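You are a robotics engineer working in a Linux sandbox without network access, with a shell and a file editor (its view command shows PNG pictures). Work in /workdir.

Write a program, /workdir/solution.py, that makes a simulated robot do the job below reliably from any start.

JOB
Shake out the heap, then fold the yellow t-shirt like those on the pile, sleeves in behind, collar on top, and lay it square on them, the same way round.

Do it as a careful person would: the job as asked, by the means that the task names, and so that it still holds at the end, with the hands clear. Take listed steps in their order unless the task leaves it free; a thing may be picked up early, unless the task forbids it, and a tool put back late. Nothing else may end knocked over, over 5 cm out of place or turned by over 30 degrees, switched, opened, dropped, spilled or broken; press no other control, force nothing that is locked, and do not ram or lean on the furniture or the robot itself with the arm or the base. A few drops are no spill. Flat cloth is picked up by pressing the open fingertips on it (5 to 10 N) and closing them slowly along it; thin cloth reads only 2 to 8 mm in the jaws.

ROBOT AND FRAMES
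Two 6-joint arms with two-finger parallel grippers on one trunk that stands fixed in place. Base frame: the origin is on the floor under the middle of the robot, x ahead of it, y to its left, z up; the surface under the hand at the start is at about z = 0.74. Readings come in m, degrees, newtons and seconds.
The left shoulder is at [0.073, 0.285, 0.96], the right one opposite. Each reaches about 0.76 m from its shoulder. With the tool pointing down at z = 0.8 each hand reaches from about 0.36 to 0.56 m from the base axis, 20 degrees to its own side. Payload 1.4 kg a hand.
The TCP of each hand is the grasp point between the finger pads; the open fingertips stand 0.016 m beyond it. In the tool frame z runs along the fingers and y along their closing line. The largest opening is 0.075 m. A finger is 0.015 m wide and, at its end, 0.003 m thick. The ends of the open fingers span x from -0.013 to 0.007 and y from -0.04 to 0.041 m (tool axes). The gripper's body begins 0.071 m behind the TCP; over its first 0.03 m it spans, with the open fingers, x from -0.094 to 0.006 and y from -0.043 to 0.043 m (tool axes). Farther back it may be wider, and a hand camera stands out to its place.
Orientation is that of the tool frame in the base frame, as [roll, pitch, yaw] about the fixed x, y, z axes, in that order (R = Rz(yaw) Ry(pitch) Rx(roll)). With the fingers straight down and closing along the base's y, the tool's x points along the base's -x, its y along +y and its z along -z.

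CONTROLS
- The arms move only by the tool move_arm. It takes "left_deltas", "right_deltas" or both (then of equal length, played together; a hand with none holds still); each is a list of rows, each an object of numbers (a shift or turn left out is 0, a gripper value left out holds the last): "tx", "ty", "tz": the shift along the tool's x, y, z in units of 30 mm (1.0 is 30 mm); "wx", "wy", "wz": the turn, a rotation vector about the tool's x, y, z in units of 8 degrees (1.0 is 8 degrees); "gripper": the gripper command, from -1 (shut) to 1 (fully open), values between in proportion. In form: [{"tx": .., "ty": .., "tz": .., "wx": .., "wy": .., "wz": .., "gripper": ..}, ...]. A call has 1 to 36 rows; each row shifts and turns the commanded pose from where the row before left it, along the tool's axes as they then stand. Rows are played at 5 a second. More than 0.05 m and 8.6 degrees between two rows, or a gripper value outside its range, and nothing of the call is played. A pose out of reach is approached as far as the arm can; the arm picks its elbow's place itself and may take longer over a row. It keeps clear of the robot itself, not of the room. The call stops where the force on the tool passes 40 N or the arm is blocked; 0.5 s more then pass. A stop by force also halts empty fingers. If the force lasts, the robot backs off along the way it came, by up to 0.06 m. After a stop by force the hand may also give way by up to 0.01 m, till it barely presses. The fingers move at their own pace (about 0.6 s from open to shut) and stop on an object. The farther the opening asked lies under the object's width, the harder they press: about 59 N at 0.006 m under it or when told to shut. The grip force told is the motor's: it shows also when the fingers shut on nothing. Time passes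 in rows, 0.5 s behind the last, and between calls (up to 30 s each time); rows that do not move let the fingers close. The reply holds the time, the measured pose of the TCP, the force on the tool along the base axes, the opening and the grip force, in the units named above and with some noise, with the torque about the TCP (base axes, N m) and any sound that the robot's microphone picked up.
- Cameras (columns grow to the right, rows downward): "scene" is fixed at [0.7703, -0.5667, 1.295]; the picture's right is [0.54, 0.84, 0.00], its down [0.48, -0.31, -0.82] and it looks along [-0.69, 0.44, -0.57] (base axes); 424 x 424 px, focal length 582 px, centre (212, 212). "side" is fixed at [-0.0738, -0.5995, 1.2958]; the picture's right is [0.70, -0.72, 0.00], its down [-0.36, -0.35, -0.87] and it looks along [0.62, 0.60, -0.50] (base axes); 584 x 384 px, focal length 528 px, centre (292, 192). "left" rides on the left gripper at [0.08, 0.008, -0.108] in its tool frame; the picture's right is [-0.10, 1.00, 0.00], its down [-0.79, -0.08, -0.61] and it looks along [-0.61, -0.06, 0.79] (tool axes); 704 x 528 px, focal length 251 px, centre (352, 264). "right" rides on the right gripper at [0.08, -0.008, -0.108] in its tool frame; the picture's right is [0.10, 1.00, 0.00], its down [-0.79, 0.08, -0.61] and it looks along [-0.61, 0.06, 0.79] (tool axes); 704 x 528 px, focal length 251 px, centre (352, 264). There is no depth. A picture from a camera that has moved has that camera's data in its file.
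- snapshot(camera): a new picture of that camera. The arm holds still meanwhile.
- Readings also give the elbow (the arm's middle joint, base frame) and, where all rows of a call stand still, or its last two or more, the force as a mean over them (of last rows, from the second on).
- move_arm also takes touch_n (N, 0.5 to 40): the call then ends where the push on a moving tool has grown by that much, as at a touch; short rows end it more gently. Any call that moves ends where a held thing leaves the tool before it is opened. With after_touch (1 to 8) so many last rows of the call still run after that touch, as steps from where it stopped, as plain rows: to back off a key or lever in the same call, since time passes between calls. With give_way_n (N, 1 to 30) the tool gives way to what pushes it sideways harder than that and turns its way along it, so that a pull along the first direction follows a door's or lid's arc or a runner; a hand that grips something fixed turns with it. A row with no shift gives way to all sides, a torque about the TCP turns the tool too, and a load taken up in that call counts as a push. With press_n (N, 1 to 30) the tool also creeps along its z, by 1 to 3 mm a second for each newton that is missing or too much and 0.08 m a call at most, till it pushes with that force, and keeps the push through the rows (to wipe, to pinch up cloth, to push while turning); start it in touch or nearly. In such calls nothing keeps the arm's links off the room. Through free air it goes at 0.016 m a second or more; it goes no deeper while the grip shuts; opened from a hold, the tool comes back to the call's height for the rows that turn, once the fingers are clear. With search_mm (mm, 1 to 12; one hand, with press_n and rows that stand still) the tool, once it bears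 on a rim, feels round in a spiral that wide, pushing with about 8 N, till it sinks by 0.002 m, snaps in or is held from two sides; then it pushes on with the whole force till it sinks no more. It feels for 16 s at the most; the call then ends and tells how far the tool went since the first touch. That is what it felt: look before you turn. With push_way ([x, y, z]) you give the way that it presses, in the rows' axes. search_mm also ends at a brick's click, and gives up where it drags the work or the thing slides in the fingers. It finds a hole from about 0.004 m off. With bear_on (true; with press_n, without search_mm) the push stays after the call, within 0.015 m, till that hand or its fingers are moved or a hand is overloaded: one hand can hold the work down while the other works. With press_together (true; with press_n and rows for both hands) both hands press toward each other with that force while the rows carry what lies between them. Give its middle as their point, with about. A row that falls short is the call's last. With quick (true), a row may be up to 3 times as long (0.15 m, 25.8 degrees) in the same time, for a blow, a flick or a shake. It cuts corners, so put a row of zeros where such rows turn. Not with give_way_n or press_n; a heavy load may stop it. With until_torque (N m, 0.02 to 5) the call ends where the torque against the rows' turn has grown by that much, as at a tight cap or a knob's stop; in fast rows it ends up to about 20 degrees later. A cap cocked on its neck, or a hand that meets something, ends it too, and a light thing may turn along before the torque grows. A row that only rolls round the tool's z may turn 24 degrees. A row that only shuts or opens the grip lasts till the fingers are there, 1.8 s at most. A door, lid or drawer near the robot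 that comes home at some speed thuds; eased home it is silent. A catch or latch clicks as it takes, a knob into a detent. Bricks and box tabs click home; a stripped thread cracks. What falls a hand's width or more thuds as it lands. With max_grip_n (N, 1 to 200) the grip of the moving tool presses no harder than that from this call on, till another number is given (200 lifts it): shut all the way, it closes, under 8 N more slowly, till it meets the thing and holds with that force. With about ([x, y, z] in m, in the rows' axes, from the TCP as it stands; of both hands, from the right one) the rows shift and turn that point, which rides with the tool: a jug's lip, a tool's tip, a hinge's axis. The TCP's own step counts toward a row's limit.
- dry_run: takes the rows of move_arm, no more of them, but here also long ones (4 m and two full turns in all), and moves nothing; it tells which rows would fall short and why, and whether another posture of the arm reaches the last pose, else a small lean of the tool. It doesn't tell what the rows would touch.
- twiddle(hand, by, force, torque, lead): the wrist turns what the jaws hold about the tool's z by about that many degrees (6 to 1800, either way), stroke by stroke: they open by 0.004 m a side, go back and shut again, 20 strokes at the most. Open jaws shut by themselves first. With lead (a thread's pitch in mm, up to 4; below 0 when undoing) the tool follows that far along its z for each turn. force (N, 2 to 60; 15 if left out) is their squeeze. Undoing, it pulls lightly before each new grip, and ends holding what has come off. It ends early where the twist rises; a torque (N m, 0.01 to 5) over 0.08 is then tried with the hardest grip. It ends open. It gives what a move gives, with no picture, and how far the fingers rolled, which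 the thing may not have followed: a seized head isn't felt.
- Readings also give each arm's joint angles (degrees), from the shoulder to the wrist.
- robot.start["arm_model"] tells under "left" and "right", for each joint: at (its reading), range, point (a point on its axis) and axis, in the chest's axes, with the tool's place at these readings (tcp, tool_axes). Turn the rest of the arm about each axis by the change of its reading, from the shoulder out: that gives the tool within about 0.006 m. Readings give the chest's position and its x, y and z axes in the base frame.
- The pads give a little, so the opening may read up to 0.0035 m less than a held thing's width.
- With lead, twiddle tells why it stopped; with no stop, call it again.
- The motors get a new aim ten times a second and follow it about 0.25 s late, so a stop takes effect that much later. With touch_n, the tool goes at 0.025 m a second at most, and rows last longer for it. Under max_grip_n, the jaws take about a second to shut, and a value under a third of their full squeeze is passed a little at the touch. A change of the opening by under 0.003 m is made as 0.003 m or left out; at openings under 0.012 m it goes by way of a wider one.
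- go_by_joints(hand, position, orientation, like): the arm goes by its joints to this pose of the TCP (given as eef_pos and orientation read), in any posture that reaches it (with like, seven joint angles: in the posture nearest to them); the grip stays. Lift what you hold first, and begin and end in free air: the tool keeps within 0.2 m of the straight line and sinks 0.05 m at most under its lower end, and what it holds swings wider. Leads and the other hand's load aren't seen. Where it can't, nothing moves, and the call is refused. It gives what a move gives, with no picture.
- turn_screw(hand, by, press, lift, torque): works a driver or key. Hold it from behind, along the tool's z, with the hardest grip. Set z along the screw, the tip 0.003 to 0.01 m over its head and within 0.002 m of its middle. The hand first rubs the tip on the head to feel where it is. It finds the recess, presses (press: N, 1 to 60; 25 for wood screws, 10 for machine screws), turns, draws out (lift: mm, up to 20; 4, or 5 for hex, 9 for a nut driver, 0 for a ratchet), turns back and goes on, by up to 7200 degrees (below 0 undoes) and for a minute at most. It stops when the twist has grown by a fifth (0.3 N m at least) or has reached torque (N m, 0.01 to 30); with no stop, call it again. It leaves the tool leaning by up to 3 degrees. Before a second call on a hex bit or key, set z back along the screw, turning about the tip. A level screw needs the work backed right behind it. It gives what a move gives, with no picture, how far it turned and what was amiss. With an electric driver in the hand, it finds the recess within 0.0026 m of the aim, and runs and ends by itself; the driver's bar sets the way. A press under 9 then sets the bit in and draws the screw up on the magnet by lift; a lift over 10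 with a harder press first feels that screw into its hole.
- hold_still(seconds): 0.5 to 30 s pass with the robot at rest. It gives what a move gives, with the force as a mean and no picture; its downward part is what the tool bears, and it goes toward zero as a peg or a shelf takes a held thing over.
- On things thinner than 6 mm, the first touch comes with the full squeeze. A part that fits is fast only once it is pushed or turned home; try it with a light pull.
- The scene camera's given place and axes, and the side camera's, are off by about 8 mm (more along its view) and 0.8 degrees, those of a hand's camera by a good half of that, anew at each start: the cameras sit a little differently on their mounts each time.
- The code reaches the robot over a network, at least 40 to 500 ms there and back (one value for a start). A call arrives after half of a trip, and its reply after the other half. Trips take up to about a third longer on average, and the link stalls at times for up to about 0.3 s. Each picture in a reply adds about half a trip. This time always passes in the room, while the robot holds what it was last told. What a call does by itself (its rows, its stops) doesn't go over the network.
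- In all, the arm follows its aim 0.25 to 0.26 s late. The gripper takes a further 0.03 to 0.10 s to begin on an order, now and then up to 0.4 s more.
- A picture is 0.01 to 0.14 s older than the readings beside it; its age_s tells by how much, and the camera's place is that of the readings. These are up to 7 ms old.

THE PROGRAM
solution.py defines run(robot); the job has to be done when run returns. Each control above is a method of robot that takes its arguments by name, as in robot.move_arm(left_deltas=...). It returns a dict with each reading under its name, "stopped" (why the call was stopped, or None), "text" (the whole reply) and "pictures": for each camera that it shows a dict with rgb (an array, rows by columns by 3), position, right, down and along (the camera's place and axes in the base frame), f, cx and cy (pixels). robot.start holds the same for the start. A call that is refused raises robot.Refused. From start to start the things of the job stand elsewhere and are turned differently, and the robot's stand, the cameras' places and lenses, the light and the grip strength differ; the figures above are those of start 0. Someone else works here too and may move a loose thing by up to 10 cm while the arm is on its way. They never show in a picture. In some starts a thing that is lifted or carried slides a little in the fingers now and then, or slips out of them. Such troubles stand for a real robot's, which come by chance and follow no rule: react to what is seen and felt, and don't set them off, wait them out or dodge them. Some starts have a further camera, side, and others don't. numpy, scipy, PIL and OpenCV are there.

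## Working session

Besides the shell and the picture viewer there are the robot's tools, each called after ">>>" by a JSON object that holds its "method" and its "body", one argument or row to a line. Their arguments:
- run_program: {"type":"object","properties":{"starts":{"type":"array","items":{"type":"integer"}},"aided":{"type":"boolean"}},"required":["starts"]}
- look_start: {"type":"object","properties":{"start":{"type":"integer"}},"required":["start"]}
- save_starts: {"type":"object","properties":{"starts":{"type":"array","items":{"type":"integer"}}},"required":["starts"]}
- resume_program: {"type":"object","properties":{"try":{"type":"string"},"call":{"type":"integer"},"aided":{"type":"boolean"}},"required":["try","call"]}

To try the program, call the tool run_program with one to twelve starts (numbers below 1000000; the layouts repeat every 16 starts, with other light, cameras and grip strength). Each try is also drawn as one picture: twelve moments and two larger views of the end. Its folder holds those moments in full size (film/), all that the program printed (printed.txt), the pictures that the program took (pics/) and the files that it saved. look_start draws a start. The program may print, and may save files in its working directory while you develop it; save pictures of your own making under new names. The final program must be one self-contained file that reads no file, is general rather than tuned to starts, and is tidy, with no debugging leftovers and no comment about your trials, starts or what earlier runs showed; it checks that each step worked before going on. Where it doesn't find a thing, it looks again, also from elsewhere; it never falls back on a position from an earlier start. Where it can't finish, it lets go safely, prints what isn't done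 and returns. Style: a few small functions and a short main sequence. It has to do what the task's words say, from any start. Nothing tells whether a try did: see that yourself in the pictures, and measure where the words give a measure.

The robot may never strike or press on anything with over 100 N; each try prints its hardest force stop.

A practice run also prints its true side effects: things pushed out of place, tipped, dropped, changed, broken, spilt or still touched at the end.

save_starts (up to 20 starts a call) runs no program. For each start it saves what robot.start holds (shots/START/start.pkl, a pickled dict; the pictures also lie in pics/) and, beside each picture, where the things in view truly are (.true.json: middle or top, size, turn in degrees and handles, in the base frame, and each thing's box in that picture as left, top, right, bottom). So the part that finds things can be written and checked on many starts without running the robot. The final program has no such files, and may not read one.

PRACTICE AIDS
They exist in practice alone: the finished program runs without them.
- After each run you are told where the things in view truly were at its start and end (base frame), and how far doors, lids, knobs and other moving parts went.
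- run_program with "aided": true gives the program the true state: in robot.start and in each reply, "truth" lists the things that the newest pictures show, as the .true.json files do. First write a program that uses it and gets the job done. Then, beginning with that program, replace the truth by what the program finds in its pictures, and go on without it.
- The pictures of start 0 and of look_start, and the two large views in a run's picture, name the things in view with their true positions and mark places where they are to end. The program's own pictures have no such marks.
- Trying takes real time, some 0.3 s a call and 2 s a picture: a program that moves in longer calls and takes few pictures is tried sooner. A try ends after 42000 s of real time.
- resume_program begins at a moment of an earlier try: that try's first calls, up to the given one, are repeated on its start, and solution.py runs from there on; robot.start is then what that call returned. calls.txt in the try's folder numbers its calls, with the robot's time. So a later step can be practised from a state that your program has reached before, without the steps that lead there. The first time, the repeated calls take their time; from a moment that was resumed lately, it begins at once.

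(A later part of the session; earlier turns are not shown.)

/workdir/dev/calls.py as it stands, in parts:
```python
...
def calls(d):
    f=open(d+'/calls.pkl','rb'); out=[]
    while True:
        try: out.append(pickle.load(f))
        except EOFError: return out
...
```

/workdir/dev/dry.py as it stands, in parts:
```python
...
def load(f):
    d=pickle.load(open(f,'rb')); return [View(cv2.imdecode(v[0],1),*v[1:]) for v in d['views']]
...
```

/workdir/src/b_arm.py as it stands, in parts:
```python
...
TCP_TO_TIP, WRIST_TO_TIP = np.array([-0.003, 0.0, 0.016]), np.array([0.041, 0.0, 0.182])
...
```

```bash
cd /workdir && python3 dev/stops.py 011 | cut -c1-190; python3 - <<'E'
import pickle,glob,numpy as np
exec(''.join(open(f).read() for f in sorted(glob.glob('/workdir/src/[a-b]_*.py'))))
np.set_printoptions(precision=0,suppress=True,linewidth=200)
n=0
for f in sorted(glob.glob('runs/011_*/calls.pkl')):
    fh=open(f,'rb'); L=[]
    try:
        while 1: L.append(pickle.load(fh))
    except EOFError: pass
    def err(c,h):
        r=c[3]; a=Rotation.from_euler('xyz',r[h+'_orientation'],degrees=True).as_matrix(); return (r[h+'_eef_pos']+a@TCP_TO_TIP-c[4][h][0])*1e3
    out=[]
    for c in L:
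        if 'out of reach' in c[3]['text']:
            out.append('SHORT '+[l for l in c[3]['text'].splitlines() if 'out of reach' in l][0][:5])
            if n<2: print([l for l in c[3]['text'].splitlines() if ':' not in l[:25] or 'reach' in l]); n+=1
        if abs(c[5]['left'][5]-105)<1e-6: out.append('%s%s'%(err(c,'left'),err(c,'right')))
    if any('SHORT' in o for o in out): print(f[9:16],' '.join(out[:7]))
E
```

```text
start0 136 left ("the robot's body", '0.004') arm -0.003 (7, 1) trunk 0.016 10 [  0.22  -0.27   0.82  41.46 -13.9  -11.38] [-71.  49.  78.  12. -14. -11.] w 0.04
start0 142 left ("the robot's body", '0.011') arm -0.003 (7, 1) trunk 0.019 10 [  0.22  -0.27   0.79  24.93 -12.95 -15.27] [-71.  69.  38.  48. -13. -15.] w 0.04
start0 148 left ("the robot's body", '0.02') arm -0.003 (7, 1) trunk 0.018 10 [  0.22  -0.27   0.8   27.17 -12.27 -11.3 ] [-71.  65.  46.  43. -12. -11.] w 0.04
start1 95 right ("the robot's body", '0.028') arm 0.160 (8, 7) trunk 0.022 9 [0.21 0.04 0.81 1.29 3.53 5.1 ] [65. 37. 90. 51.  4.  5.] w 0.0304
start1 102 right ("the robot's body", '0.012') arm 0.167 (8, 7) trunk 0.017 9 [0.22 0.04 0.79 1.03 4.43 6.11] [64. 39. 92. 48.  4.  6.] w 0.0301
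start1 109 right ("the robot's body", '0.029') arm 0.161 (8, 7) trunk 0.021 9 [0.21 0.04 0.81 1.38 3.54 5.29] [65. 37. 91. 51.  4.  5.] w 0.0299
start10 155 right ('rom this posture', '0.005') arm 0.411 (3, 3) trunk 0.127 3 [ 0.38 -0.21  1.43 89.73  1.25  0.87] [14.  2. 23. 66.  1.  1.] w 0.0017
start3 33 right ('rom this posture', '0.003') arm 0.411 (3, 3) trunk 0.125 3 [ 0.37 -0.2   1.42 86.8  -2.17 -3.28] [18.  3. 20. 70. -2. -3.] w 0.0037
start3 94 left ('at the shoulder)', '0.004') arm 0.284 (10, 3) trunk 0.140 3 [ 0.37  0.02  1.19 42.93 -1.32 16.53] [-40.  23.  27.  87.  -1.  17.] w 0.0039
start3 170 right ('rom this posture', '0.013') arm 0.256 (10, 3) trunk 0.136 3 [ 0.53 -0.43  1.21 52.16  7.88 35.25] [-15.  32.  17.  80.   8.  35.] w 0.0018
start4 98 right stopped in row 7 (right hand): the force on the tool passed  arm 0.352 (3, 3) trunk 0.010 11 [ 0.21 -0.11  0.75  9.32 40.13 71.79] [ 29.  17. 153.   1.  40.  72.] w 0.0304
start4 99 right stopped in row 4 (right hand): the arm was blocked (hand on  arm 0.381 (3, 3) trunk 0.023 9 [ 0.23 -0.15  0.78 11.   35.92 65.48] [ 21.   3. 156.  11.  36.  65.] w 0.0749
start5 81 right ("the robot's body", '0.016') arm 0.243 (10, 7) trunk 0.020 8 [ 0.21 -0.07  0.84 -2.3   5.31 13.47] [ 56.  17. 114.  51.   5.  13.] w 0.03
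start5 120 right ("the robot's body", '0.007') arm 0.311 (0, 11) trunk 0.018 8 [ 0.21 -0.04  0.83 23.12 37.83 42.96] [ 43.   2. 143.  12.  38.  43.] w 0.0297
start5 127 right ("the robot's body", '0.037') arm 0.303 (0, 11) trunk 0.024 8 [ 0.2  -0.04  0.86 24.26 37.28 41.75] [ 44.  -4. 140.  19.  37.  42.] w 0.0302
start5 134 right ("the robot's body", '0.011') arm 0.309 (0, 11) trunk 0.018 8 [ 0.21 -0.04  0.83 23.78 37.95 42.8 ] [ 43.   1. 142.  12.  38.  43.] w 0.0305
start6 78 left ('et the other arm', '0.019') arm -0.004 (6, 3) trunk 0.047 8 [ 0.21 -0.13  0.88  5.26 -2.92 64.81] [-65.  41.  68.  66.  -3.  65.] w 0.0024
start6 79 left ('et the other arm', '0.024') arm -0.004 (7, 2) trunk 0.046 8 [ 0.21 -0.13  0.88  5.03 -2.93 64.81] [-65.  41.  68.  66.  -3.  65.] w 0.0404
start9 64 right ("the robot's body", '0.035') arm 0.152 (8, 7) trunk 0.023 8 [ 0.21  0.04  0.82 -0.87  3.12  6.73] [65. 37. 88. 56.  3.  7.] w 0.0297
start9 71 right ("the robot's body", '0.038') arm 0.153 (8, 7) trunk 0.024 8 [ 0.21  0.04  0.82 -0.5   3.36  6.83] [65. 37. 88. 55.  3.  7.] w 0.0305
start9 78 right ("the robot's body", '0.005') arm 0.150 (10, 7) trunk 0.021 8 [ 0.21  0.04  0.83 -0.57  3.16  6.69] [66. 37. 87. 57.  3.  7.] w 0.0297
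["left hand out of reach, approached as far as the arm can: row 25 (row 25: the arm would meet the robot's body; short by 0.004 m and 0.0 degrees)", "left joints allow a turn about the tool's z of: [40.0, -130.0]", "right joints allow a turn about the tool's z of: [160.0, -80.0]"]
["left hand out of reach, approached as far as the arm can: row 25 (row 25: the arm would meet the robot's body; short by 0.011 m and 2.0 degrees)", 'right hand out of reach, approached as far as the arm can: row 25 (row 25: the arm would meet the other arm; short by 0.013 m and 2.0 degrees)', "left joints allow a turn about the tool's z of: [0.0, -130.0]", "right joints allow a turn about the tool's z of: [0.0, -90.0]"]
start0/ [ 0.  0. -1.][ 0. -0. -0.] [-0. -1. -2.][ 1.  0. -1.] [-2. -1. -2.][ 1. -1.  1.] [-3.  1. -2.][-0. -0. -1.] [-2.  1. -2.][-0.  0. -0.] [-1.  1. -4.][ 0. -1. -0.] SHORT left 
start1/ [ 1. -0. -1.][0. 0. 0.] [ 0.  1. -2.][ 0. -1. -0.] [ 0.  1. -2.][-2. -1. -2.] SHORT right [-4.  1. -4.][ 4. -1. -2.] SHORT right [-1.  0. -4.][-2. -1. -2.]
start10 [ 0. -1. -4.][ 1. -0. -3.] [ 1. -0. -4.][-0. -1. -2.] [-0. -1. -3.][-0. -2. -2.] [-1. -2. -3.][ 3. -1.  1.] [-1. -2. -3.][ 3. -2. -1.] [ 1. -1. -1.][ 3. -2.  0.] SHORT right
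start3/ [ 2.  1. -2.][ 0. -0. -2.] SHORT right [ 2.  2. -4.][-2. -7. -5.] [ 1.  2. -4.][-1. -8. -6.] SHORT left  [-6. 11. -9.][  1. -12.   2.] [-6. 11. -7.][  1. -11.   3.]
start5/ [ 0. -1. -3.][-1. -1. -0.] [-1. -1. -1.][-0. -1. -1.] [-1. -0. -3.][ 0. -1. -1.] SHORT right [-1.  1. -2.][ 3.  3. -2.] [-2.  0. -4.][ 2.  1. -2.] SHORT right
start6/ [ 1. -0. -1.][-1. -1. -1.] [-1.  0. -1.][-0.  2. -1.] [ 0. -1. -2.][ 0.  0. -4.] SHORT left  SHORT left 
start9/ [-1. -2. -3.][ 0. -0. -1.] [ 1.  0. -3.][-1. -1. -1.] SHORT right [-0.  1. -2.][ 2.  1. -4.] SHORT right [-1.  1. -5.][ 3.  2. -0.] SHORT right
```

```bash
cd /workdir && ls src dev && wc -l src/* && cat mk.sh
```

```text
dev:
abc.py
ba.py
ba0.pkl
ba1.pkl
ba10.pkl
ba11.pkl
ba2.pkl
ba3.pkl
ba4.pkl
ba5.pkl
ba6.pkl
ba7.pkl
ba8.pkl
ba9.pkl
base.py
brief.sh
calls.py
dbg.py
dry.py
dry.sh
edit.py
exp2.py
exp3.py
exp4.py
exp5.py
exp6.py
exp7.py
exp8.py
exp9.py
exp_cal.py
face.py
face2.py
faces.pkl
fitarm.py
fitarm2.py
fitbody.py
fitbody2.py
fitm.py
hires.py
m1.png
m2.png
mont.py
o.png
ortho0.py
pile.py
res.sh
rows.pkl
rowsdata.py
show.py
stops.py
tcal.py
top.log
variant.txt
viewsearch.py

src:
a_head.py
b_arm.py
c_calib.py
d_see.py
e_scene.py
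f_handle.py
g_job.py
   15 src/a_head.py
  188 src/b_arm.py
   80 src/c_calib.py
  156 src/d_see.py
  178 src/e_scene.py
  141 src/f_handle.py
  136 src/g_job.py
  894 total
#!/bin/sh
cd /workdir; cat src/[a-g]_*.py dev/dbg.py dev/$1.py > solution.py
```

```bash
cd /workdir && cat src/a_head.py src/b_arm.py src/c_calib.py
```

```text
"""Shake out a crumpled t-shirt, fold it and lay it on the pile of folded ones."""
import itertools
from collections import namedtuple

import cv2
import numpy as np
from scipy.ndimage import distance_transform_edt, map_coordinates
from scipy.optimize import least_squares
from scipy.spatial import cKDTree
from scipy.spatial.transform import Rotation

cv2.setNumThreads(1)

HANDS = ("left", "right")
TABLE = 0.74


# ---------------------------------------------------------------- the arms
# A pose is [x, y, z, tilt, side, roll]: the point between the fingertips, the outward tilt
# of the hand in the plane of its arm, and the angles of the last two joints.

SHOULDER = {"left": np.array([0.06, 0.3, 0.96]), "right": np.array([0.06, -0.3, 0.96])}
DOWN = np.diag([-1.0, 1.0, -1.0])
UPPER_ARM, FOREARM, FOREARM_BEND = 0.264, 0.2522, 13.76
TCP_TO_TIP, WRIST_TO_TIP = np.array([-0.003, 0.0, 0.016]), np.array([0.041, 0.0, 0.182])
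JOINT_LOW = np.array([-140, -80, 28, -84, -80, -113])
JOINT_HIGH = np.array([140, 112, 165, 84, 80, 113])


def turn(axis, degrees):
    c, s = np.cos(np.radians(degrees)), np.sin(np.radians(degrees))
    return np.array({"x": [[1, 0, 0], [0, c, -s], [0, s, c]],
                     "y": [[c, 0, s], [0, 1, 0], [-s, 0, c]],
                     "z": [[c, -s, 0], [s, c, 0], [0, 0, 1]]}[axis])


def heading(v):
    return np.degrees(np.arctan2(v[1], v[0]))


def links(q):
    """Upper arm, forearm and hand as vectors in the arm's plane, and the tool's axes."""
    wrist = turn("y", q[1] + q[2] + q[3] - 180)
    axes = wrist @ turn("x", q[4]) @ turn("z", q[5]) @ DOWN
    return (turn("y", q[1])[:, 2] * UPPER_ARM, turn("y", q[1] + q[2] - FOREARM_BEND)[:, 2] * FOREARM,
            axes @ WRIST_TO_TIP - 0.074 * wrist[:, 2], axes)


def tool_at(hand, q):
    upper, fore, rest, axes = links(q)
    plane = turn("z", q[0])
    return SHOULDER[hand] + plane @ (upper + fore + rest + [0.02, 0, 0]), plane @ axes


def sag(q):
    """How far the joints give under the arm's weight, in degrees."""
    upper, fore, rest = (v[0] for v in links(q)[:3])
    return np.array([0, 1.05 * upper + 0.67 * fore + 0.3 * rest, 0.67 * fore + 0.3 * rest, 1.6 * rest, 0, 0])


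def joints_for(hand, pose):
    """Joint angles for a pose; an arm that is too short for it comes out overstretched."""
    tilt, side, roll = pose[3:]
    rest = links([0, 0, 0, 180 - tilt, side, roll])[2]
    x, y, z = pose[:3] - SHOULDER[hand]
    out = np.sqrt(max(x * x + y * y - rest[1] ** 2, 1e-6))
    r, z = out - 0.02 - rest[0], z - rest[2]
    straight = (r * r + z * z - UPPER_ARM ** 2 - FOREARM ** 2) / (2 * UPPER_ARM * FOREARM)
    elbow = np.arccos(np.clip(straight, -1, 1)) - max(straight - 1, 0)
    q1 = heading([z, r]) - heading([UPPER_ARM + FOREARM * np.cos(elbow), FOREARM * np.sin(elbow)])
    q2 = np.degrees(elbow) + FOREARM_BEND
    return np.array([heading([x, y]) - heading([out, rest[1]]), q1, q2, 180 - tilt - q1 - q2, side, roll])


def pose_of(hand, position, axes):
    plane = turn("z", -heading(position - axes @ WRIST_TO_TIP - SHOULDER[hand])) @ axes
    tilt, side = heading([-plane[2, 2], plane[0, 2]]), np.degrees(np.arcsin(plane[1, 2]))
    roll = heading(((turn("y", -tilt) @ turn("x", side)).T @ plane @ DOWN)[:, 0])
    return np.array([*position, tilt, side, roll])


def in_reach(hand, pose):
    q = joints_for(hand, pose)
    return bool(np.all((q > JOINT_LOW) & (q < JOINT_HIGH)))


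def within_reach(hand, pose):
    """The pose, with the hand tilted just as far as the arm needs."""
    tilted = (pose + np.array([0, 0, 0, more, 0, 0]) for more in sorted(range(-30, 50), key=abs))
    return next((one for one in tilted if in_reach(hand, one)), np.array(pose, float))


View = namedtuple("View", "rgb place axes f centre")


class Interrupted(Exception):
    """A move was stopped, or a step did not have its effect."""


class Rig:
    """The robot, moved and read in true coordinates."""

    def __init__(self, robot):
        self.robot, self.reading = robot, robot.start
        self.errors = {hand: np.zeros(12) for hand in HANDS}   # joint zeros, camera shift, camera turn
        self.opening = {hand: 0.075 for hand in HANDS}
        self.command, self.pose, self.mount = {}, {}, {}
        for hand in HANDS:
            self.take_over(hand)
            self.mount[hand] = None

    def read_tool(self, hand):
        axes = Rotation.from_euler("xyz", self.reading[hand + "_orientation"], degrees=True).as_matrix()
        return self.reading[hand + "_eef_pos"] + axes @ TCP_TO_TIP, axes

    def read_joints(self, hand):
        return joints_for(hand, pose_of(hand, *self.read_tool(hand)))

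    def true_tool(self, hand):
        q = self.read_joints(hand)
        return tool_at(hand, q + sag(q) + self.errors[hand][:6])

    def width(self, hand):
        return self.reading[hand + "_gripper_width"]

    def take_over(self, hand):
        """Go on from where the hand has got to."""
        self.command[hand] = self.read_tool(hand)
        self.pose[hand] = pose_of(hand, *self.true_tool(hand))

    def as_read(self, hand, q):
        return q - sag(q) - self.errors[hand][:6]

    def command_for(self, hand, pose):
        return tool_at(hand, self.as_read(hand, joints_for(hand, within_reach(hand, pose))))

    def rows_to(self, step, quick):
        """Rows for one step, for both hands, as many as its speed and the robot's limits ask for."""
        goal = {hand: within_reach(hand, step[hand]) if hand in step else self.pose[hand] for hand in HANDS}
        opening = {hand: step.get(hand + "_opening", self.opening[hand]) for hand in HANDS}
        farthest = max(np.linalg.norm(goal[hand][:3] - self.pose[hand][:3]) for hand in HANDS)
        least = max(step.get("rows", 1), int(np.ceil(farthest / (0.2 * step.get("speed", 0.7 if quick else 0.24)))))
        for count in range(least, least + 40):
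            rows, ends, fits = {hand: [] for hand in HANDS}, dict(self.command), True
            for hand, part in itertools.product(HANDS, np.arange(1, count + 1) / count):
                here, axes = ends[hand]
                if hand in step:
                    ends[hand] = self.command_for(hand, self.pose[hand] + part * (goal[hand] - self.pose[hand]))
                shift = (axes.T @ (ends[hand][0] - ends[hand][1] @ TCP_TO_TIP - here) + TCP_TO_TIP) / 0.03
                spin = Rotation.from_matrix(axes.T @ ends[hand][1]).as_rotvec(degrees=True) / 8
                grip = (self.opening[hand] + part * (opening[hand] - self.opening[hand])) / 0.0375 - 1
                if "rows" not in step:
                    grip = opening[hand] / 0.0375 - 1
                fits &= max(np.linalg.norm(shift) / 1.65, np.linalg.norm(spin) / 1.06) < (3 if quick else 1)
                rows[hand].append(dict(zip(("tx", "ty", "tz", "wx", "wy", "wz", "gripper"),
                                           map(float, [*shift, *spin, np.clip(grip, -1, 1)]))))
            if fits:
                self.command, self.pose, self.opening = ends, goal, opening
                return rows
        raise Interrupted("no smooth way to that pose")

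    def move(self, *steps, quick=False):
        """Play steps such as dict(left=pose, right_opening=0.04, speed=0.1) one after the other."""
        parts = [self.rows_to(step, quick) for step in steps]
        rows = {hand: sum((part[hand] for part in parts), []) for hand in HANDS}
        for first in range(0, len(rows["left"]), 36):
            self.reading = self.robot.move_arm(**{hand + "_deltas": rows[hand][first:first + 36] for hand in HANDS},
                                               **({"quick": True} if quick else {}))
            short = [line for line in self.reading["text"].splitlines() if "out of reach" in line]
            if self.reading["stopped"] or short:
                for hand in HANDS:
                    self.take_over(hand)
                raise Interrupted(self.reading["stopped"] or short[0])
        if max(np.linalg.norm(self.read_tool(hand)[0] - self.command[hand][0]) for hand in HANDS) > 0.045:
            for hand in HANDS:
                self.take_over(hand)
            raise Interrupted("a hand did not get to its place")

    def wait(self, seconds):
        self.reading = self.robot.hold_still(seconds=seconds)

    def snapshot(self, hand):
        """A picture with the joint angles and the camera's nominal place on the hand."""
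        picture = self.robot.snapshot(camera=hand)["pictures"][hand]
        position, axes = self.read_tool(hand)
        if self.mount[hand] is None:
            camera = np.stack([picture[key] for key in ("right", "down", "along")], 1)
            self.mount[hand] = axes.T @ (picture["position"] - position), Rotation.from_matrix(axes.T @ camera).as_matrix()
        return hand, self.read_joints(hand), picture

    def camera(self, hand, q, errors):
        position, axes = tool_at(hand, q + sag(q) + errors[:6])
        place, camera = self.mount[hand]
        return (position + axes @ (place + errors[6:9]),
                axes @ Rotation.from_rotvec(errors[9:], degrees=True).as_matrix() @ camera)

    def view(self, shot):
        hand, q, picture = shot
        return View(picture["rgb"], *self.camera(hand, q, self.errors[hand]), picture["f"],
                    np.array([picture["cx"], picture["cy"]]) - 0.5)

    def see(self, hand):
        return self.view(self.snapshot(hand))


# ---------------------------------------------------------------- self-calibration

ERROR_SPREAD = np.array([1.5, 0.4, 0.4, 2, 2, 2.5] + [0.004] * 3 + [0.3] * 3)
GRIPPER_OUTLINE = np.array([[-0.33, -0.24], [-0.9, 0.3], [-0.62, 0.8], [-0.5, 1.1], [0.5, 1.1], [0.62, 0.8],
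                            [0.9, 0.3], [0.33, -0.24], [0.13, -0.2], [0.13, 0.25], [-0.13, 0.25], [-0.13, -0.2]])


def gripper_mask(view):
    """The part of a hand camera's picture that its own open gripper may cover."""
    mask = np.zeros(view.rgb.shape[:2], np.uint8)
    return cv2.fillPoly(mask, [np.int32(GRIPPER_OUTLINE * view.f + view.centre)], 1) > 0


def landmarks(view):
    grey = cv2.cvtColor(view.rgb, cv2.COLOR_RGB2GRAY)
    sift = cv2.SIFT_create(1200, contrastThreshold=0.02, enable_precise_upscale=True)
    points, looks = sift.detectAndCompute(grey, np.uint8(~gripper_mask(view)))
    if len(points) < 2:
        return np.zeros((2, 2)), np.zeros((2, 128), np.float32)
    return (np.array([p.pt for p in points]) - view.centre) / view.f, np.sqrt(looks / looks.sum(1, keepdims=True))


def shared_rays(a, b, most=60):
    """Rays to the landmarks that two pictures share."""
    distance = np.sqrt(np.maximum(2 - 2 * a[1] @ b[1].T, 0))
    best, nearest = distance.argmin(1), np.partition(distance, 1, axis=1)
    sure = (nearest[:, 0] < 0.75 * nearest[:, 1]) & (distance.argmin(0)[best] == np.arange(len(best)))
    pairs = np.hstack([a[0][sure], b[0][best[sure]]])
    if len(pairs) < 15:
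        return pairs[:0]
    fitting = cv2.findEssentialMat(pairs[:, :2].copy(), pairs[:, 2:].copy(), np.eye(3), cv2.RANSAC, 0.999, 0.004)[1]
    if fitting is None or fitting.sum() < 12:
        return pairs[:0]
    return np.random.default_rng(0).permutation(pairs[fitting.ravel() > 0])[:most]


def fit_errors(rig, shots):
    """Find the joint zeros and camera mounts under which the rays of all pictures meet."""
    marks = [landmarks(rig.view(shot)) for shot in shots]
    found = [(i, j, shared_rays(marks[i], marks[j])) for i, j in itertools.combinations(range(len(shots)), 2)]
    first, second = (np.concatenate([np.full(len(f[2]), f[k]) for f in found]) for k in (0, 1))
    pairs = np.vstack([f[2] for f in found])
    rays = [np.c_[pairs[:, k:k + 2], np.ones(len(pairs))] for k in (0, 2)]

    def misses(x, scale):
        errors = dict(zip(HANDS, x.reshape(2, 12) * ERROR_SPREAD))
        places, axes = map(np.array, zip(*(rig.camera(hand, q, errors[hand]) for hand, q, _ in shots)))
        a, b = np.einsum("nij,nj->ni", axes[first], rays[0]), np.einsum("nij,nj->ni", axes[second], rays[1])
        base = places[second] - places[first]
        across_a, across_b = np.cross(base, a), np.cross(base, b)
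        miss = (across_a * b).sum(1) / np.sqrt((across_a ** 2 + across_b ** 2).sum(1)) / scale
        return np.r_[0.3 * miss / np.sqrt(1 + miss ** 2 / 4), x]

    x = np.zeros(24)
    for scale in (0.03, 0.008, 0.002):
        x = least_squares(misses, x, args=(scale,), max_nfev=8).x
    rig.errors = dict(zip(HANDS, x.reshape(2, 12) * ERROR_SPREAD))
    return int(np.sum(np.abs(misses(x, 0.002)[:-24]) < 0.4))


SURVEY = [([0.31, 0.30, 1.19, 55, 0, -30], [0.31, -0.30, 1.19, 55, 0, 0]),
          ([0.44, 0.02, 0.955, 15, 0, 50], [0.42, -0.42, 0.955, 10, 0, 55]),
          ([0.27, -0.05, 0.915, 20, -15, 70], [0.27, -0.50, 0.915, 20, -15, 60]),
          ([0.43, 0.11, 1.14, 40, -25, 20], [0.43, -0.275, 1.14, 40, -25, 20]),
          ([0.28, 0.225, 0.905, 10, 20, -30], [0.29, -0.165, 0.925, 10, 20, -30]),
          ([0.475, 0.25, 0.905, 25, 15, -55], [0.475, -0.145, 0.945, 30, 15, -55]),
          ([0.27, 0.06, 1.135, 27, 11, -110], [0.30, -0.425, 1.115, 22, 26, -110])]


def calibrate(rig):
    shots = [rig.snapshot(hand) for hand in HANDS]
    for poses in SURVEY:
        rig.move(dict(zip(HANDS, poses)))
        shots += [rig.snapshot(hand) for hand in HANDS]
    agreeing = fit_errors(rig, shots)
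    for hand in HANDS:
        rig.pose[hand] = pose_of(hand, *rig.true_tool(hand))
    return agreeing
```

```bash
cd /workdir && cat src/d_see.py src/e_scene.py
```

```text
# ---------------------------------------------------------------- seeing
# Places on the table are complex numbers x + iy. Pictures are redrawn as maps of the table top,
# whose rows run along x and whose columns run along y.

CELL, MAP_CORNER, MAP_SHAPE = 0.002, -0.8j, (400, 620)
MAP = MAP_CORNER + CELL * (np.arange(MAP_SHAPE[0])[:, None] + 1j * np.arange(MAP_SHAPE[1]))


def towards(degrees):
    return np.exp(1j * np.radians(degrees))


def read_map(values, places):
    cells = (np.asarray(places) - MAP_CORNER) / CELL
    return map_coordinates(values, [cells.real, cells.imag], np.float32, order=1, mode="nearest")


def disc(diameter):
    return cv2.getStructuringElement(cv2.MORPH_ELLIPSE, (2 * round(diameter / CELL / 2) + 1,) * 2)


def largest_patch(mask):
    count, labels, stats, _ = cv2.connectedComponentsWithStats(np.uint8(mask), connectivity=4)
    return labels == 1 + stats[1:, cv2.CC_STAT_AREA].argmax() if count > 1 else np.zeros(mask.shape, bool)


def yellow(rgb):
    hue, saturation, value = cv2.split(cv2.cvtColor(cv2.GaussianBlur(rgb, (3, 3), 0), cv2.COLOR_RGB2HSV))
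    return (hue >= 11) & (hue <= 29) & (saturation > 135) & (value > 25)


def pink(rgb):
    red, green, blue = cv2.split(np.log(cv2.GaussianBlur(np.float32(rgb), (3, 3), 0) + 8))
    return (red - green > 0.2) & (red + blue - 2 * green > 0.3) & (red > 4)


def table_map(view, height=TABLE + 0.003):
    """The picture as seen from above at this height, and where the table is really in sight."""
    seen = np.float32((np.dstack([MAP.real, MAP.imag, np.full(MAP_SHAPE, height)]) - view.place) @ view.axes)
    pixels = np.float32(view.f * seen[..., :2] / np.maximum(seen[..., 2:], 1e-3) + view.centre)
    free = np.uint8(~gripper_mask(view) | (view.rgb.max(2) > 110) | yellow(view.rgb) | pink(view.rgb))
    free = cv2.erode(free, np.ones((5, 5)))
    return cv2.remap(view.rgb, pixels, None, cv2.INTER_LINEAR), cv2.remap(free, pixels, None, cv2.INTER_NEAREST) > 0


def mosaic(maps):
    """One map out of several, each filling the gaps of those before it."""
    whole = np.zeros(MAP_SHAPE + (3,), np.uint8)
    for rgb, seen in maps[::-1]:
        whole[seen] = rgb[seen]
    return whole


def bare_table(rgb, seen):
    """The plain, pale ground round the shirt, with the shirt's own place."""
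    light = np.log(cv2.GaussianBlur(np.float32(rgb), (0, 0), 1.2) + 8)
    even = cv2.morphologyEx(light, cv2.MORPH_GRADIENT, np.ones((5, 5))).max(2) < 0.12
    plain = cv2.morphologyEx(np.uint8(seen & even & (np.ptp(light, axis=2) < 0.4) & (rgb.max(2) > 90)),
                             cv2.MORPH_OPEN, disc(0.05))
    return largest_patch(plain | cv2.dilate(np.uint8(largest_patch(yellow(rgb) & seen)), disc(0.05)))


def trace(corners, step=0.004):
    """Evenly spaced points along a line that runs anticlockwise, over their outward normals."""
    length = np.r_[0, np.cumsum(abs(np.diff(corners)))]
    along = np.arange(step / 2, length[-1], step)
    ahead = np.interp(along + step, length, corners) - np.interp(along - step, length, corners)
    return np.array([np.interp(along, length, corners), -1j * ahead / np.maximum(abs(ahead), 1e-9)])


def outline(mask):
    contours = cv2.findContours(np.uint8(mask), cv2.RETR_EXTERNAL, cv2.CHAIN_APPROX_NONE)[0]
    columns, rows = max(contours, key=len)[:, 0].T
    corners = np.convolve(np.pad(MAP[rows, columns], (2, 3), "wrap"), np.ones(5) / 5, "valid")
    points, normals = trace(corners, 0.003)
    return np.array([points + normals * CELL / 2, normals])


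class Fit(namedtuple("Fit", "origin way share")):
    """Where a pattern lies and points, and what share of it was found there."""

    def at(self, points):
        return self.origin + self.way * points


def match(edge, pattern):
    """Lay a pattern, or a part of one, on an outline so that as much of it as possible coincides."""
    def spread(points, normals):
        return np.c_[points.real, points.imag, 0.012 * normals.real, 0.012 * normals.imag]

    def guess(way):
        i, j = np.nonzero((edge[1, ::2, None] * np.conj(way * pattern[1, ::2])).real > 0.92)
        votes = edge[0, ::2][i] - way * pattern[0, ::2][j]
        low = edge[0].mean() - 0.6 - 0.6j
        tally = np.histogram2d((votes - low).real, (votes - low).imag, 200, [[0, 1.2]] * 2)[0]
        tally = cv2.GaussianBlur(tally, (0, 0), 1.0)
        return Fit(low + 0.006 * (complex(*np.unravel_index(tally.argmax(), tally.shape)) + 0.5 + 0.5j), way, tally.max())

    def refine(fit):
        for scale in np.geomspace(0.015, 0.005, 8):
            points = fit.at(pattern[0])
            distance, nearest = tree.query(spread(points, fit.way * pattern[1]))
            goals, normals = edge[:, nearest]
            weight, middle = 1 / (1 + (distance / scale) ** 2), points.mean()
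            terms = (np.array([1 + 0 * points, 1j + 0 * points, 1j * (points - middle), goals - points]) * normals.conj()).real
            x, y, spin = np.linalg.lstsq((terms[:3] * weight).T, terms[3] * weight, rcond=0.003)[0]
            fit = Fit(middle + (fit.origin - middle) * np.exp(1j * spin) + x + 1j * y, fit.way * np.exp(1j * spin),
                      np.mean(1 / (1 + (distance / 0.01) ** 4)))
        return fit

    tree = cKDTree(spread(*edge))
    guesses = sorted(map(guess, towards(np.arange(0, 360, 6))), key=lambda fit: -fit.share)
    return max(map(refine, guesses[:10]), key=lambda fit: fit.share)


# ---------------------------------------------------------------- the shirt's pattern
# From between the collar's tips; real parts point away from the hem, imaginary parts to the left.

NECK, SHOULDER_END, SLEEVE_END = -0.017 + 0.066j, -0.046 + 0.137j, -0.109 + 0.246j
CUFF_END, ARMPIT, HEM_END = -0.194 + 0.198j, -0.18 + 0.163j, -0.42 + 0.155j
COLLAR = [NECK.conjugate(), -0.052j, -0.009 - 0.03j, -0.011, -0.009 + 0.03j, 0.052j, NECK]
SLEEVE = [SHOULDER_END, SLEEVE_END, CUFF_END, ARMPIT]


def mirrored(corners):
    return list(np.conj(corners[::-1]))


def both_sides(side):
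    return trace(mirrored(side) + COLLAR + side + [np.conj(side[-1])])


HALF_LENGTH, HALF_WIDTH = 0.215, 0.09
YOKE = trace([SHOULDER_END.conjugate()] + COLLAR + [SHOULDER_END])
FLANK = [-0.21 + 0.16j, -0.38 + 0.155j]
FLAT = np.hstack([YOKE, trace(FLANK), trace(mirrored(FLANK))])
LEFT_TOP = trace(COLLAR + SLEEVE)
RIGHT_TOP = trace(mirrored(SLEEVE) + COLLAR)
HEM = trace([HEM_END + 0.12 + 0.004j, HEM_END, HEM_END.conjugate(), HEM_END.conjugate() + 0.12 - 0.004j])
STRIP_SIDE = [-0.027 + 1j * HALF_WIDTH, -0.38 + 1j * HALF_WIDTH]
STRIP = trace(mirrored(STRIP_SIDE) + COLLAR + STRIP_SIDE)
FOLDED = both_sides([-0.022 + 0.087j, -0.208 + 0.085j, -0.215 + 0.05j])


def neckline(rgb, shirt):
    """How much darker than the cloth round it the deep curve is that only the collar's front has."""
    light = np.log(cv2.GaussianBlur(np.float32(rgb[..., :2]).sum(2), (0, 0), 0.6) + 8)
    across = np.linspace(-0.046, 0.046, 48)
    outward = (30j * across - 1) / abs(30j * across - 1)
    shifts = np.arange(-0.012, 0.0125, 0.001)[:, None, None] + 1j * np.arange(-0.02, 0.021, 0.002)[:, None]
    curves = (15 * across ** 2 - 0.015 + 1j * across) * towards(np.array([[-8], [0], [8]])) - 0.05 + shifts[..., None]
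    inner, on, outer = (read_map(light, shirt.at(curves + off * outward)).reshape(-1, 6, 8).mean(2)
                        for off in (-0.005, 0, 0.005))
    return np.sort((inner + outer) / 2 - on)[:, 1].max()


# ---------------------------------------------------------------- the table and what is on it

PILE_TOP = TABLE + 0.042
OVER_PILE = {"left": [0.27, 0.06, 1.135, 27, 11, -110], "right": [0.30, -0.425, 1.115, 22, 26, -110]}
OVER_SHIRT = [0.38, -0.04, 1.115, 28, -30, 105]
PARKED = {"left": [0.3, 0.33, 1.05, 15, 0, 0], "right": [0.26, -0.55, 1.05, 15, 0, 0]}


def flat(position):
    return complex(*position[:2])


def unit(way):
    return way / abs(way)


def distance_to(mask):
    """Distance to a region of the map; below zero within it."""
    return CELL * (distance_transform_edt(~mask) - distance_transform_edt(mask))


class Scene:
    """What the hand cameras have shown of the table."""

    def __init__(self):
        self.bare, self.pile, self.obstacles = np.zeros(MAP_SHAPE, bool), None, []

    def look(self, rig, shift=(0, 0)):
        aside = np.r_[shift, 0, 0, 0, 0]
        rig.move(*travel(rig, self, {hand: OVER_PILE[hand] + aside for hand in HANDS}, 0.075))
        over_pile, right = rig.see("left"), rig.see("right")
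        rig.move({"left": OVER_SHIRT + aside})
        self.update([right, rig.see("left"), over_pile])

    def update(self, views):
        self.views, self.maps = views, [table_map(view) for view in views]
        self.rgb = mosaic(self.maps)
        self.shirt = largest_patch(yellow(self.rgb))
        top = largest_patch(pink(mosaic([table_map(view, PILE_TOP - 0.007) for view in views[::-1]])))
        if top.sum() * CELL ** 2 > 0.028:
            self.pile = match(outline(top), FOLDED)
        self.bare |= np.any([bare_table(*one) for one in self.maps], 0)
        beside = (MAP - self.pile.at(-0.107)) / self.pile.way
        self.to_pile = distance_to((abs(beside.real) < 0.115) & (abs(beside.imag) < 0.1))
        in_the_way = (cv2.morphologyEx(np.uint8(~self.bare), cv2.MORPH_OPEN, disc(0.02)) > 0) & (self.to_pile > 0.05)
        self.to_things = distance_to(in_the_way & (MAP.real > 0.3) & (MAP.imag < 0.25))
        to_edge = distance_to(in_the_way & (MAP.real <= 0.3))
        self.crowding = np.max([0 * to_edge, 0.015 - self.to_things, 0.4 * (0.01 - to_edge), 0.4 * (0.015 - self.to_pile)], 0)
        self.obstacles = [(self.to_pile, PILE_TOP, 0), (self.to_things, 1.0, 0.25)]

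    def shows_front(self, shirt):
        return max(neckline(rgb, shirt) for rgb, _ in self.maps[:2]) > 0.028

    def edge_from(self, inside, way):
        """Where a line from within the shirt leaves it."""
        line = inside + way * np.arange(0, 0.3, 0.001)
        return line[np.argmax(read_map(np.float32(self.shirt), line) < 0.5)]

    def awkward(self, hand, places):
        """By how much places on the table lie too near or too far for a pinch of this hand."""
        away = abs(places - flat(SHOULDER[hand]))
        return np.max([0 * away, away - 0.605, 0.17 - away, 2 * (0.22 - places.real),
                       2 * (0.04 - read_map(self.to_pile, places)), 0.04 - read_map(self.to_things, places)], 0)

    def best_place(self, shape, aim, touched, far):
        """Where a shape lies free, with its touched places handy and its far place within the left hand's reach."""
        origins = (np.arange(0.19, 0.355, 0.01)[:, None] + 1j * np.arange(-0.5, 0, 0.01)).reshape(-1, 1, 1)
        turns = np.arange(-30, 31, 5)[:, None]

        def at(points):
            return origins + towards(aim + turns) * np.atleast_1d(points)

        rim = trace(np.r_[shape, shape[0]], 0.06)[0]
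        excess = [read_map(self.crowding, at(np.r_[rim, (rim[::2] + rim.mean()) / 2, rim.mean()])),
                  np.maximum(abs(at(far) - flat(SHOULDER["left"])) - 0.7, 0), 2 * np.maximum(0.22 - at(far).real, 0),
                  *(self.awkward(hand, at(touched[hand])) for hand in HANDS)]
        cost = sum((part ** 2).sum(2) for part in excess)
        cost += (0.0005 * turns.T) ** 2 + (0.05 * abs(origins[:, 0] - 0.22 + 0.2j)) ** 2
        i, j = np.unravel_index(cost.argmin(), cost.shape)
        return Fit(origins[i, 0, 0], towards(aim + turns[j, 0]), cost.min())


# ---------------------------------------------------------------- postures
# Each arm is covered with balls (x, y, z, radius) in the axes of its upper arm, forearm, wrist and tool.

BALLS = [np.array(part) for part in (
    [[0, 0, 0.1, 0.06], [0, 0, 0.167, 0.057], [0, 0, 0.231, 0.07]],
    [[-0.06, 0, 0.033, 0.104], [0, 0, 0.14, 0.056], [-0.007, 0, 0.206, 0.058], [0.006, 0, 0.252, 0.063]],
    [[0.066, 0, -0.076, 0.047]],
    [[-0.012, 0, -0.025, 0.034], [-0.002, 0.03, -0.07, 0.019], [-0.002, -0.03, -0.07, 0.019], [-0.077, 0.024, -0.082, 0.026],
     [-0.077, -0.024, -0.082, 0.026], [-0.055, 0, -0.17, 0.042], [0.09, 0, -0.138, 0.019], [0.027, 0, -0.143, 0.021]])]
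RADII = np.vstack(BALLS)[:, 3]
OF_HAND, BEHIND_FINGERS = slice(8, None), slice(9, None)


def balls(hand, q):
    upper, fore, rest, axes = links(q)
    frames = [(0, turn("y", q[1])), (upper, turn("y", q[1] + q[2] - FOREARM_BEND)),
              (upper + fore, turn("y", q[1] + q[2] + q[3] - 180)), (upper + fore + rest, axes)]
    centres = np.vstack([origin + part[:, :3] @ frame.T for part, (origin, frame) in zip(BALLS, frames)])
    return SHOULDER[hand] + (centres + [0.02, 0, 0]) @ turn("z", q[0]).T


def from_trunk(x, y, z):
    """Distance from the beam that carries the arms, and from their two posts."""
    ahead, above = x - 0.159, abs(z - 0.83) - 0.027
    beam = np.linalg.norm(np.maximum([ahead, abs(y) - 0.44, above], 0), axis=0) + np.minimum(np.maximum(ahead, above), 0) * (abs(y) < 0.44)
    return np.minimum(beam, np.linalg.norm([x - 0.054, abs(y) - 0.3, np.maximum(z - 0.977, 0)], axis=0) - 0.06)


def strain(rig, scene, joints):
    """By how much the arms go beyond their ranges, into each other and into the things around, in metres."""
    left, right = (balls(hand, rig.as_read(hand, joints[hand])) for hand in HANDS)
    between = np.linalg.norm(left[:, None] - right, axis=2) - RADII[:, None] - RADII
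    trunk = from_trunk(*np.vstack([left[OF_HAND], right[OF_HAND]]).T) - np.tile(RADII[OF_HAND], 2)
    tight = np.r_[-0.008 - between.ravel(), 0.021 - trunk]
    x, y, z = np.vstack([balls(hand, joints[hand])[BEHIND_FINGERS] for hand in HANDS]).T
    things = [np.maximum(read_map(distance, x + 1j * y) + slope * (z - TABLE), z - top)
              for distance, top, slope in scene.obstacles]
    room = np.min(things + [z - TABLE - 0.01], 0) - np.tile(RADII[BEHIND_FINGERS], 2)
    beyond = [0.002 * (np.maximum(JOINT_LOW - q, q - JOINT_HIGH) + 1.5) for q in joints.values()]
    return np.maximum(0, np.concatenate([np.maximum(tight, 0.08 * (tight + 0.02)), 0.002 - room, *beyond]))


def pointing(closing, lean=0):
    """Axes of a hand that closes along one way and leans from the vertical by a vector in degrees."""
    leaning = Rotation.from_rotvec([np.imag(lean), -np.real(lean), 0], degrees=True).as_matrix()
    return leaning @ turn("z", np.angle(closing, deg=True) - 90) @ DOWN


def postures(rig, scene, places, height, wanted, before=None):
    """Poses with the fingertips at these places and as near the wanted axes as the arms and the room allow.

    They follow on from the poses before; without those, they are for a pinch, with both fingertips level.
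    """
    tips = {hand: np.array([place.real, place.imag, z]) for (hand, place), z in zip(places.items(), np.broadcast_to(height, len(places)))}
    first = np.array([(before[hand] if before else within_reach(hand, pose_of(hand, tips[hand], wanted[hand])))[3:]
                      for hand in tips])

    def poses(change):
        return {hand: np.r_[tips[hand], angles] for hand, angles in zip(tips, first + change.reshape(-1, 3))}

    def misses(change):
        joints = {hand: joints_for(hand, pose) for hand, pose in {**rig.pose, **poses(change)}.items()}
        axes = np.array([tool_at(hand, joints[hand])[1] for hand in tips])
        return np.r_[300 * strain(rig, scene, joints), 30 * (not before) * axes[:, 2, 1],
                     (axes - [wanted[hand] for hand in tips]).ravel(), 0.008 * change]

    tried = []
    for tilt in (0, 25, -20):
        tried.append(least_squares(misses, np.tile([tilt, 0.0, 0.0], len(tips)), x_scale=15.0, max_nfev=30, xtol=1e-3, ftol=1e-3))
        found = min(tried, key=lambda one: one.cost)
        if np.abs(found.fun[:-12 * len(tips)]).max() < 1.5:
            break
    else:
        LOG(rig, 'strained', bool(before), np.round(list(places.values()), 3), np.round(height, 3), np.abs(found.fun).argmax(), np.abs(found.fun).max().round(1), found.x)
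        if not before and np.abs(found.fun[:-12 * len(tips)]).max() > 3.5:
            raise Interrupted("out of reach")
    return poses(found.x)


def travel(rig, scene, goal, opening):
    """Steps that take empty hands to these poses: both at once, or one first if that keeps them clearer."""
    def tightness(route):
        worst, here = 0, rig.pose
        for stop in route:
            there = {**here, **stop}
            for part in np.linspace(0.1, 1, 10):
                poses = {hand: within_reach(hand, here[hand] + part * (there[hand] - here[hand])) for hand in HANDS}
                worst = max(worst, strain(rig, scene, {hand: joints_for(hand, poses[hand]) for hand in HANDS}).max())
            here = there
        return worst + 0.005 * len(route)

    routes = [[goal]] + [[{hand: poses[hand]}, goal] for poses in (goal, PARKED) for hand in goal]
    first, *rest = min(routes, key=tightness)
    return [{**first, **{hand + "_opening": opening for hand in goal}}, *rest]
```

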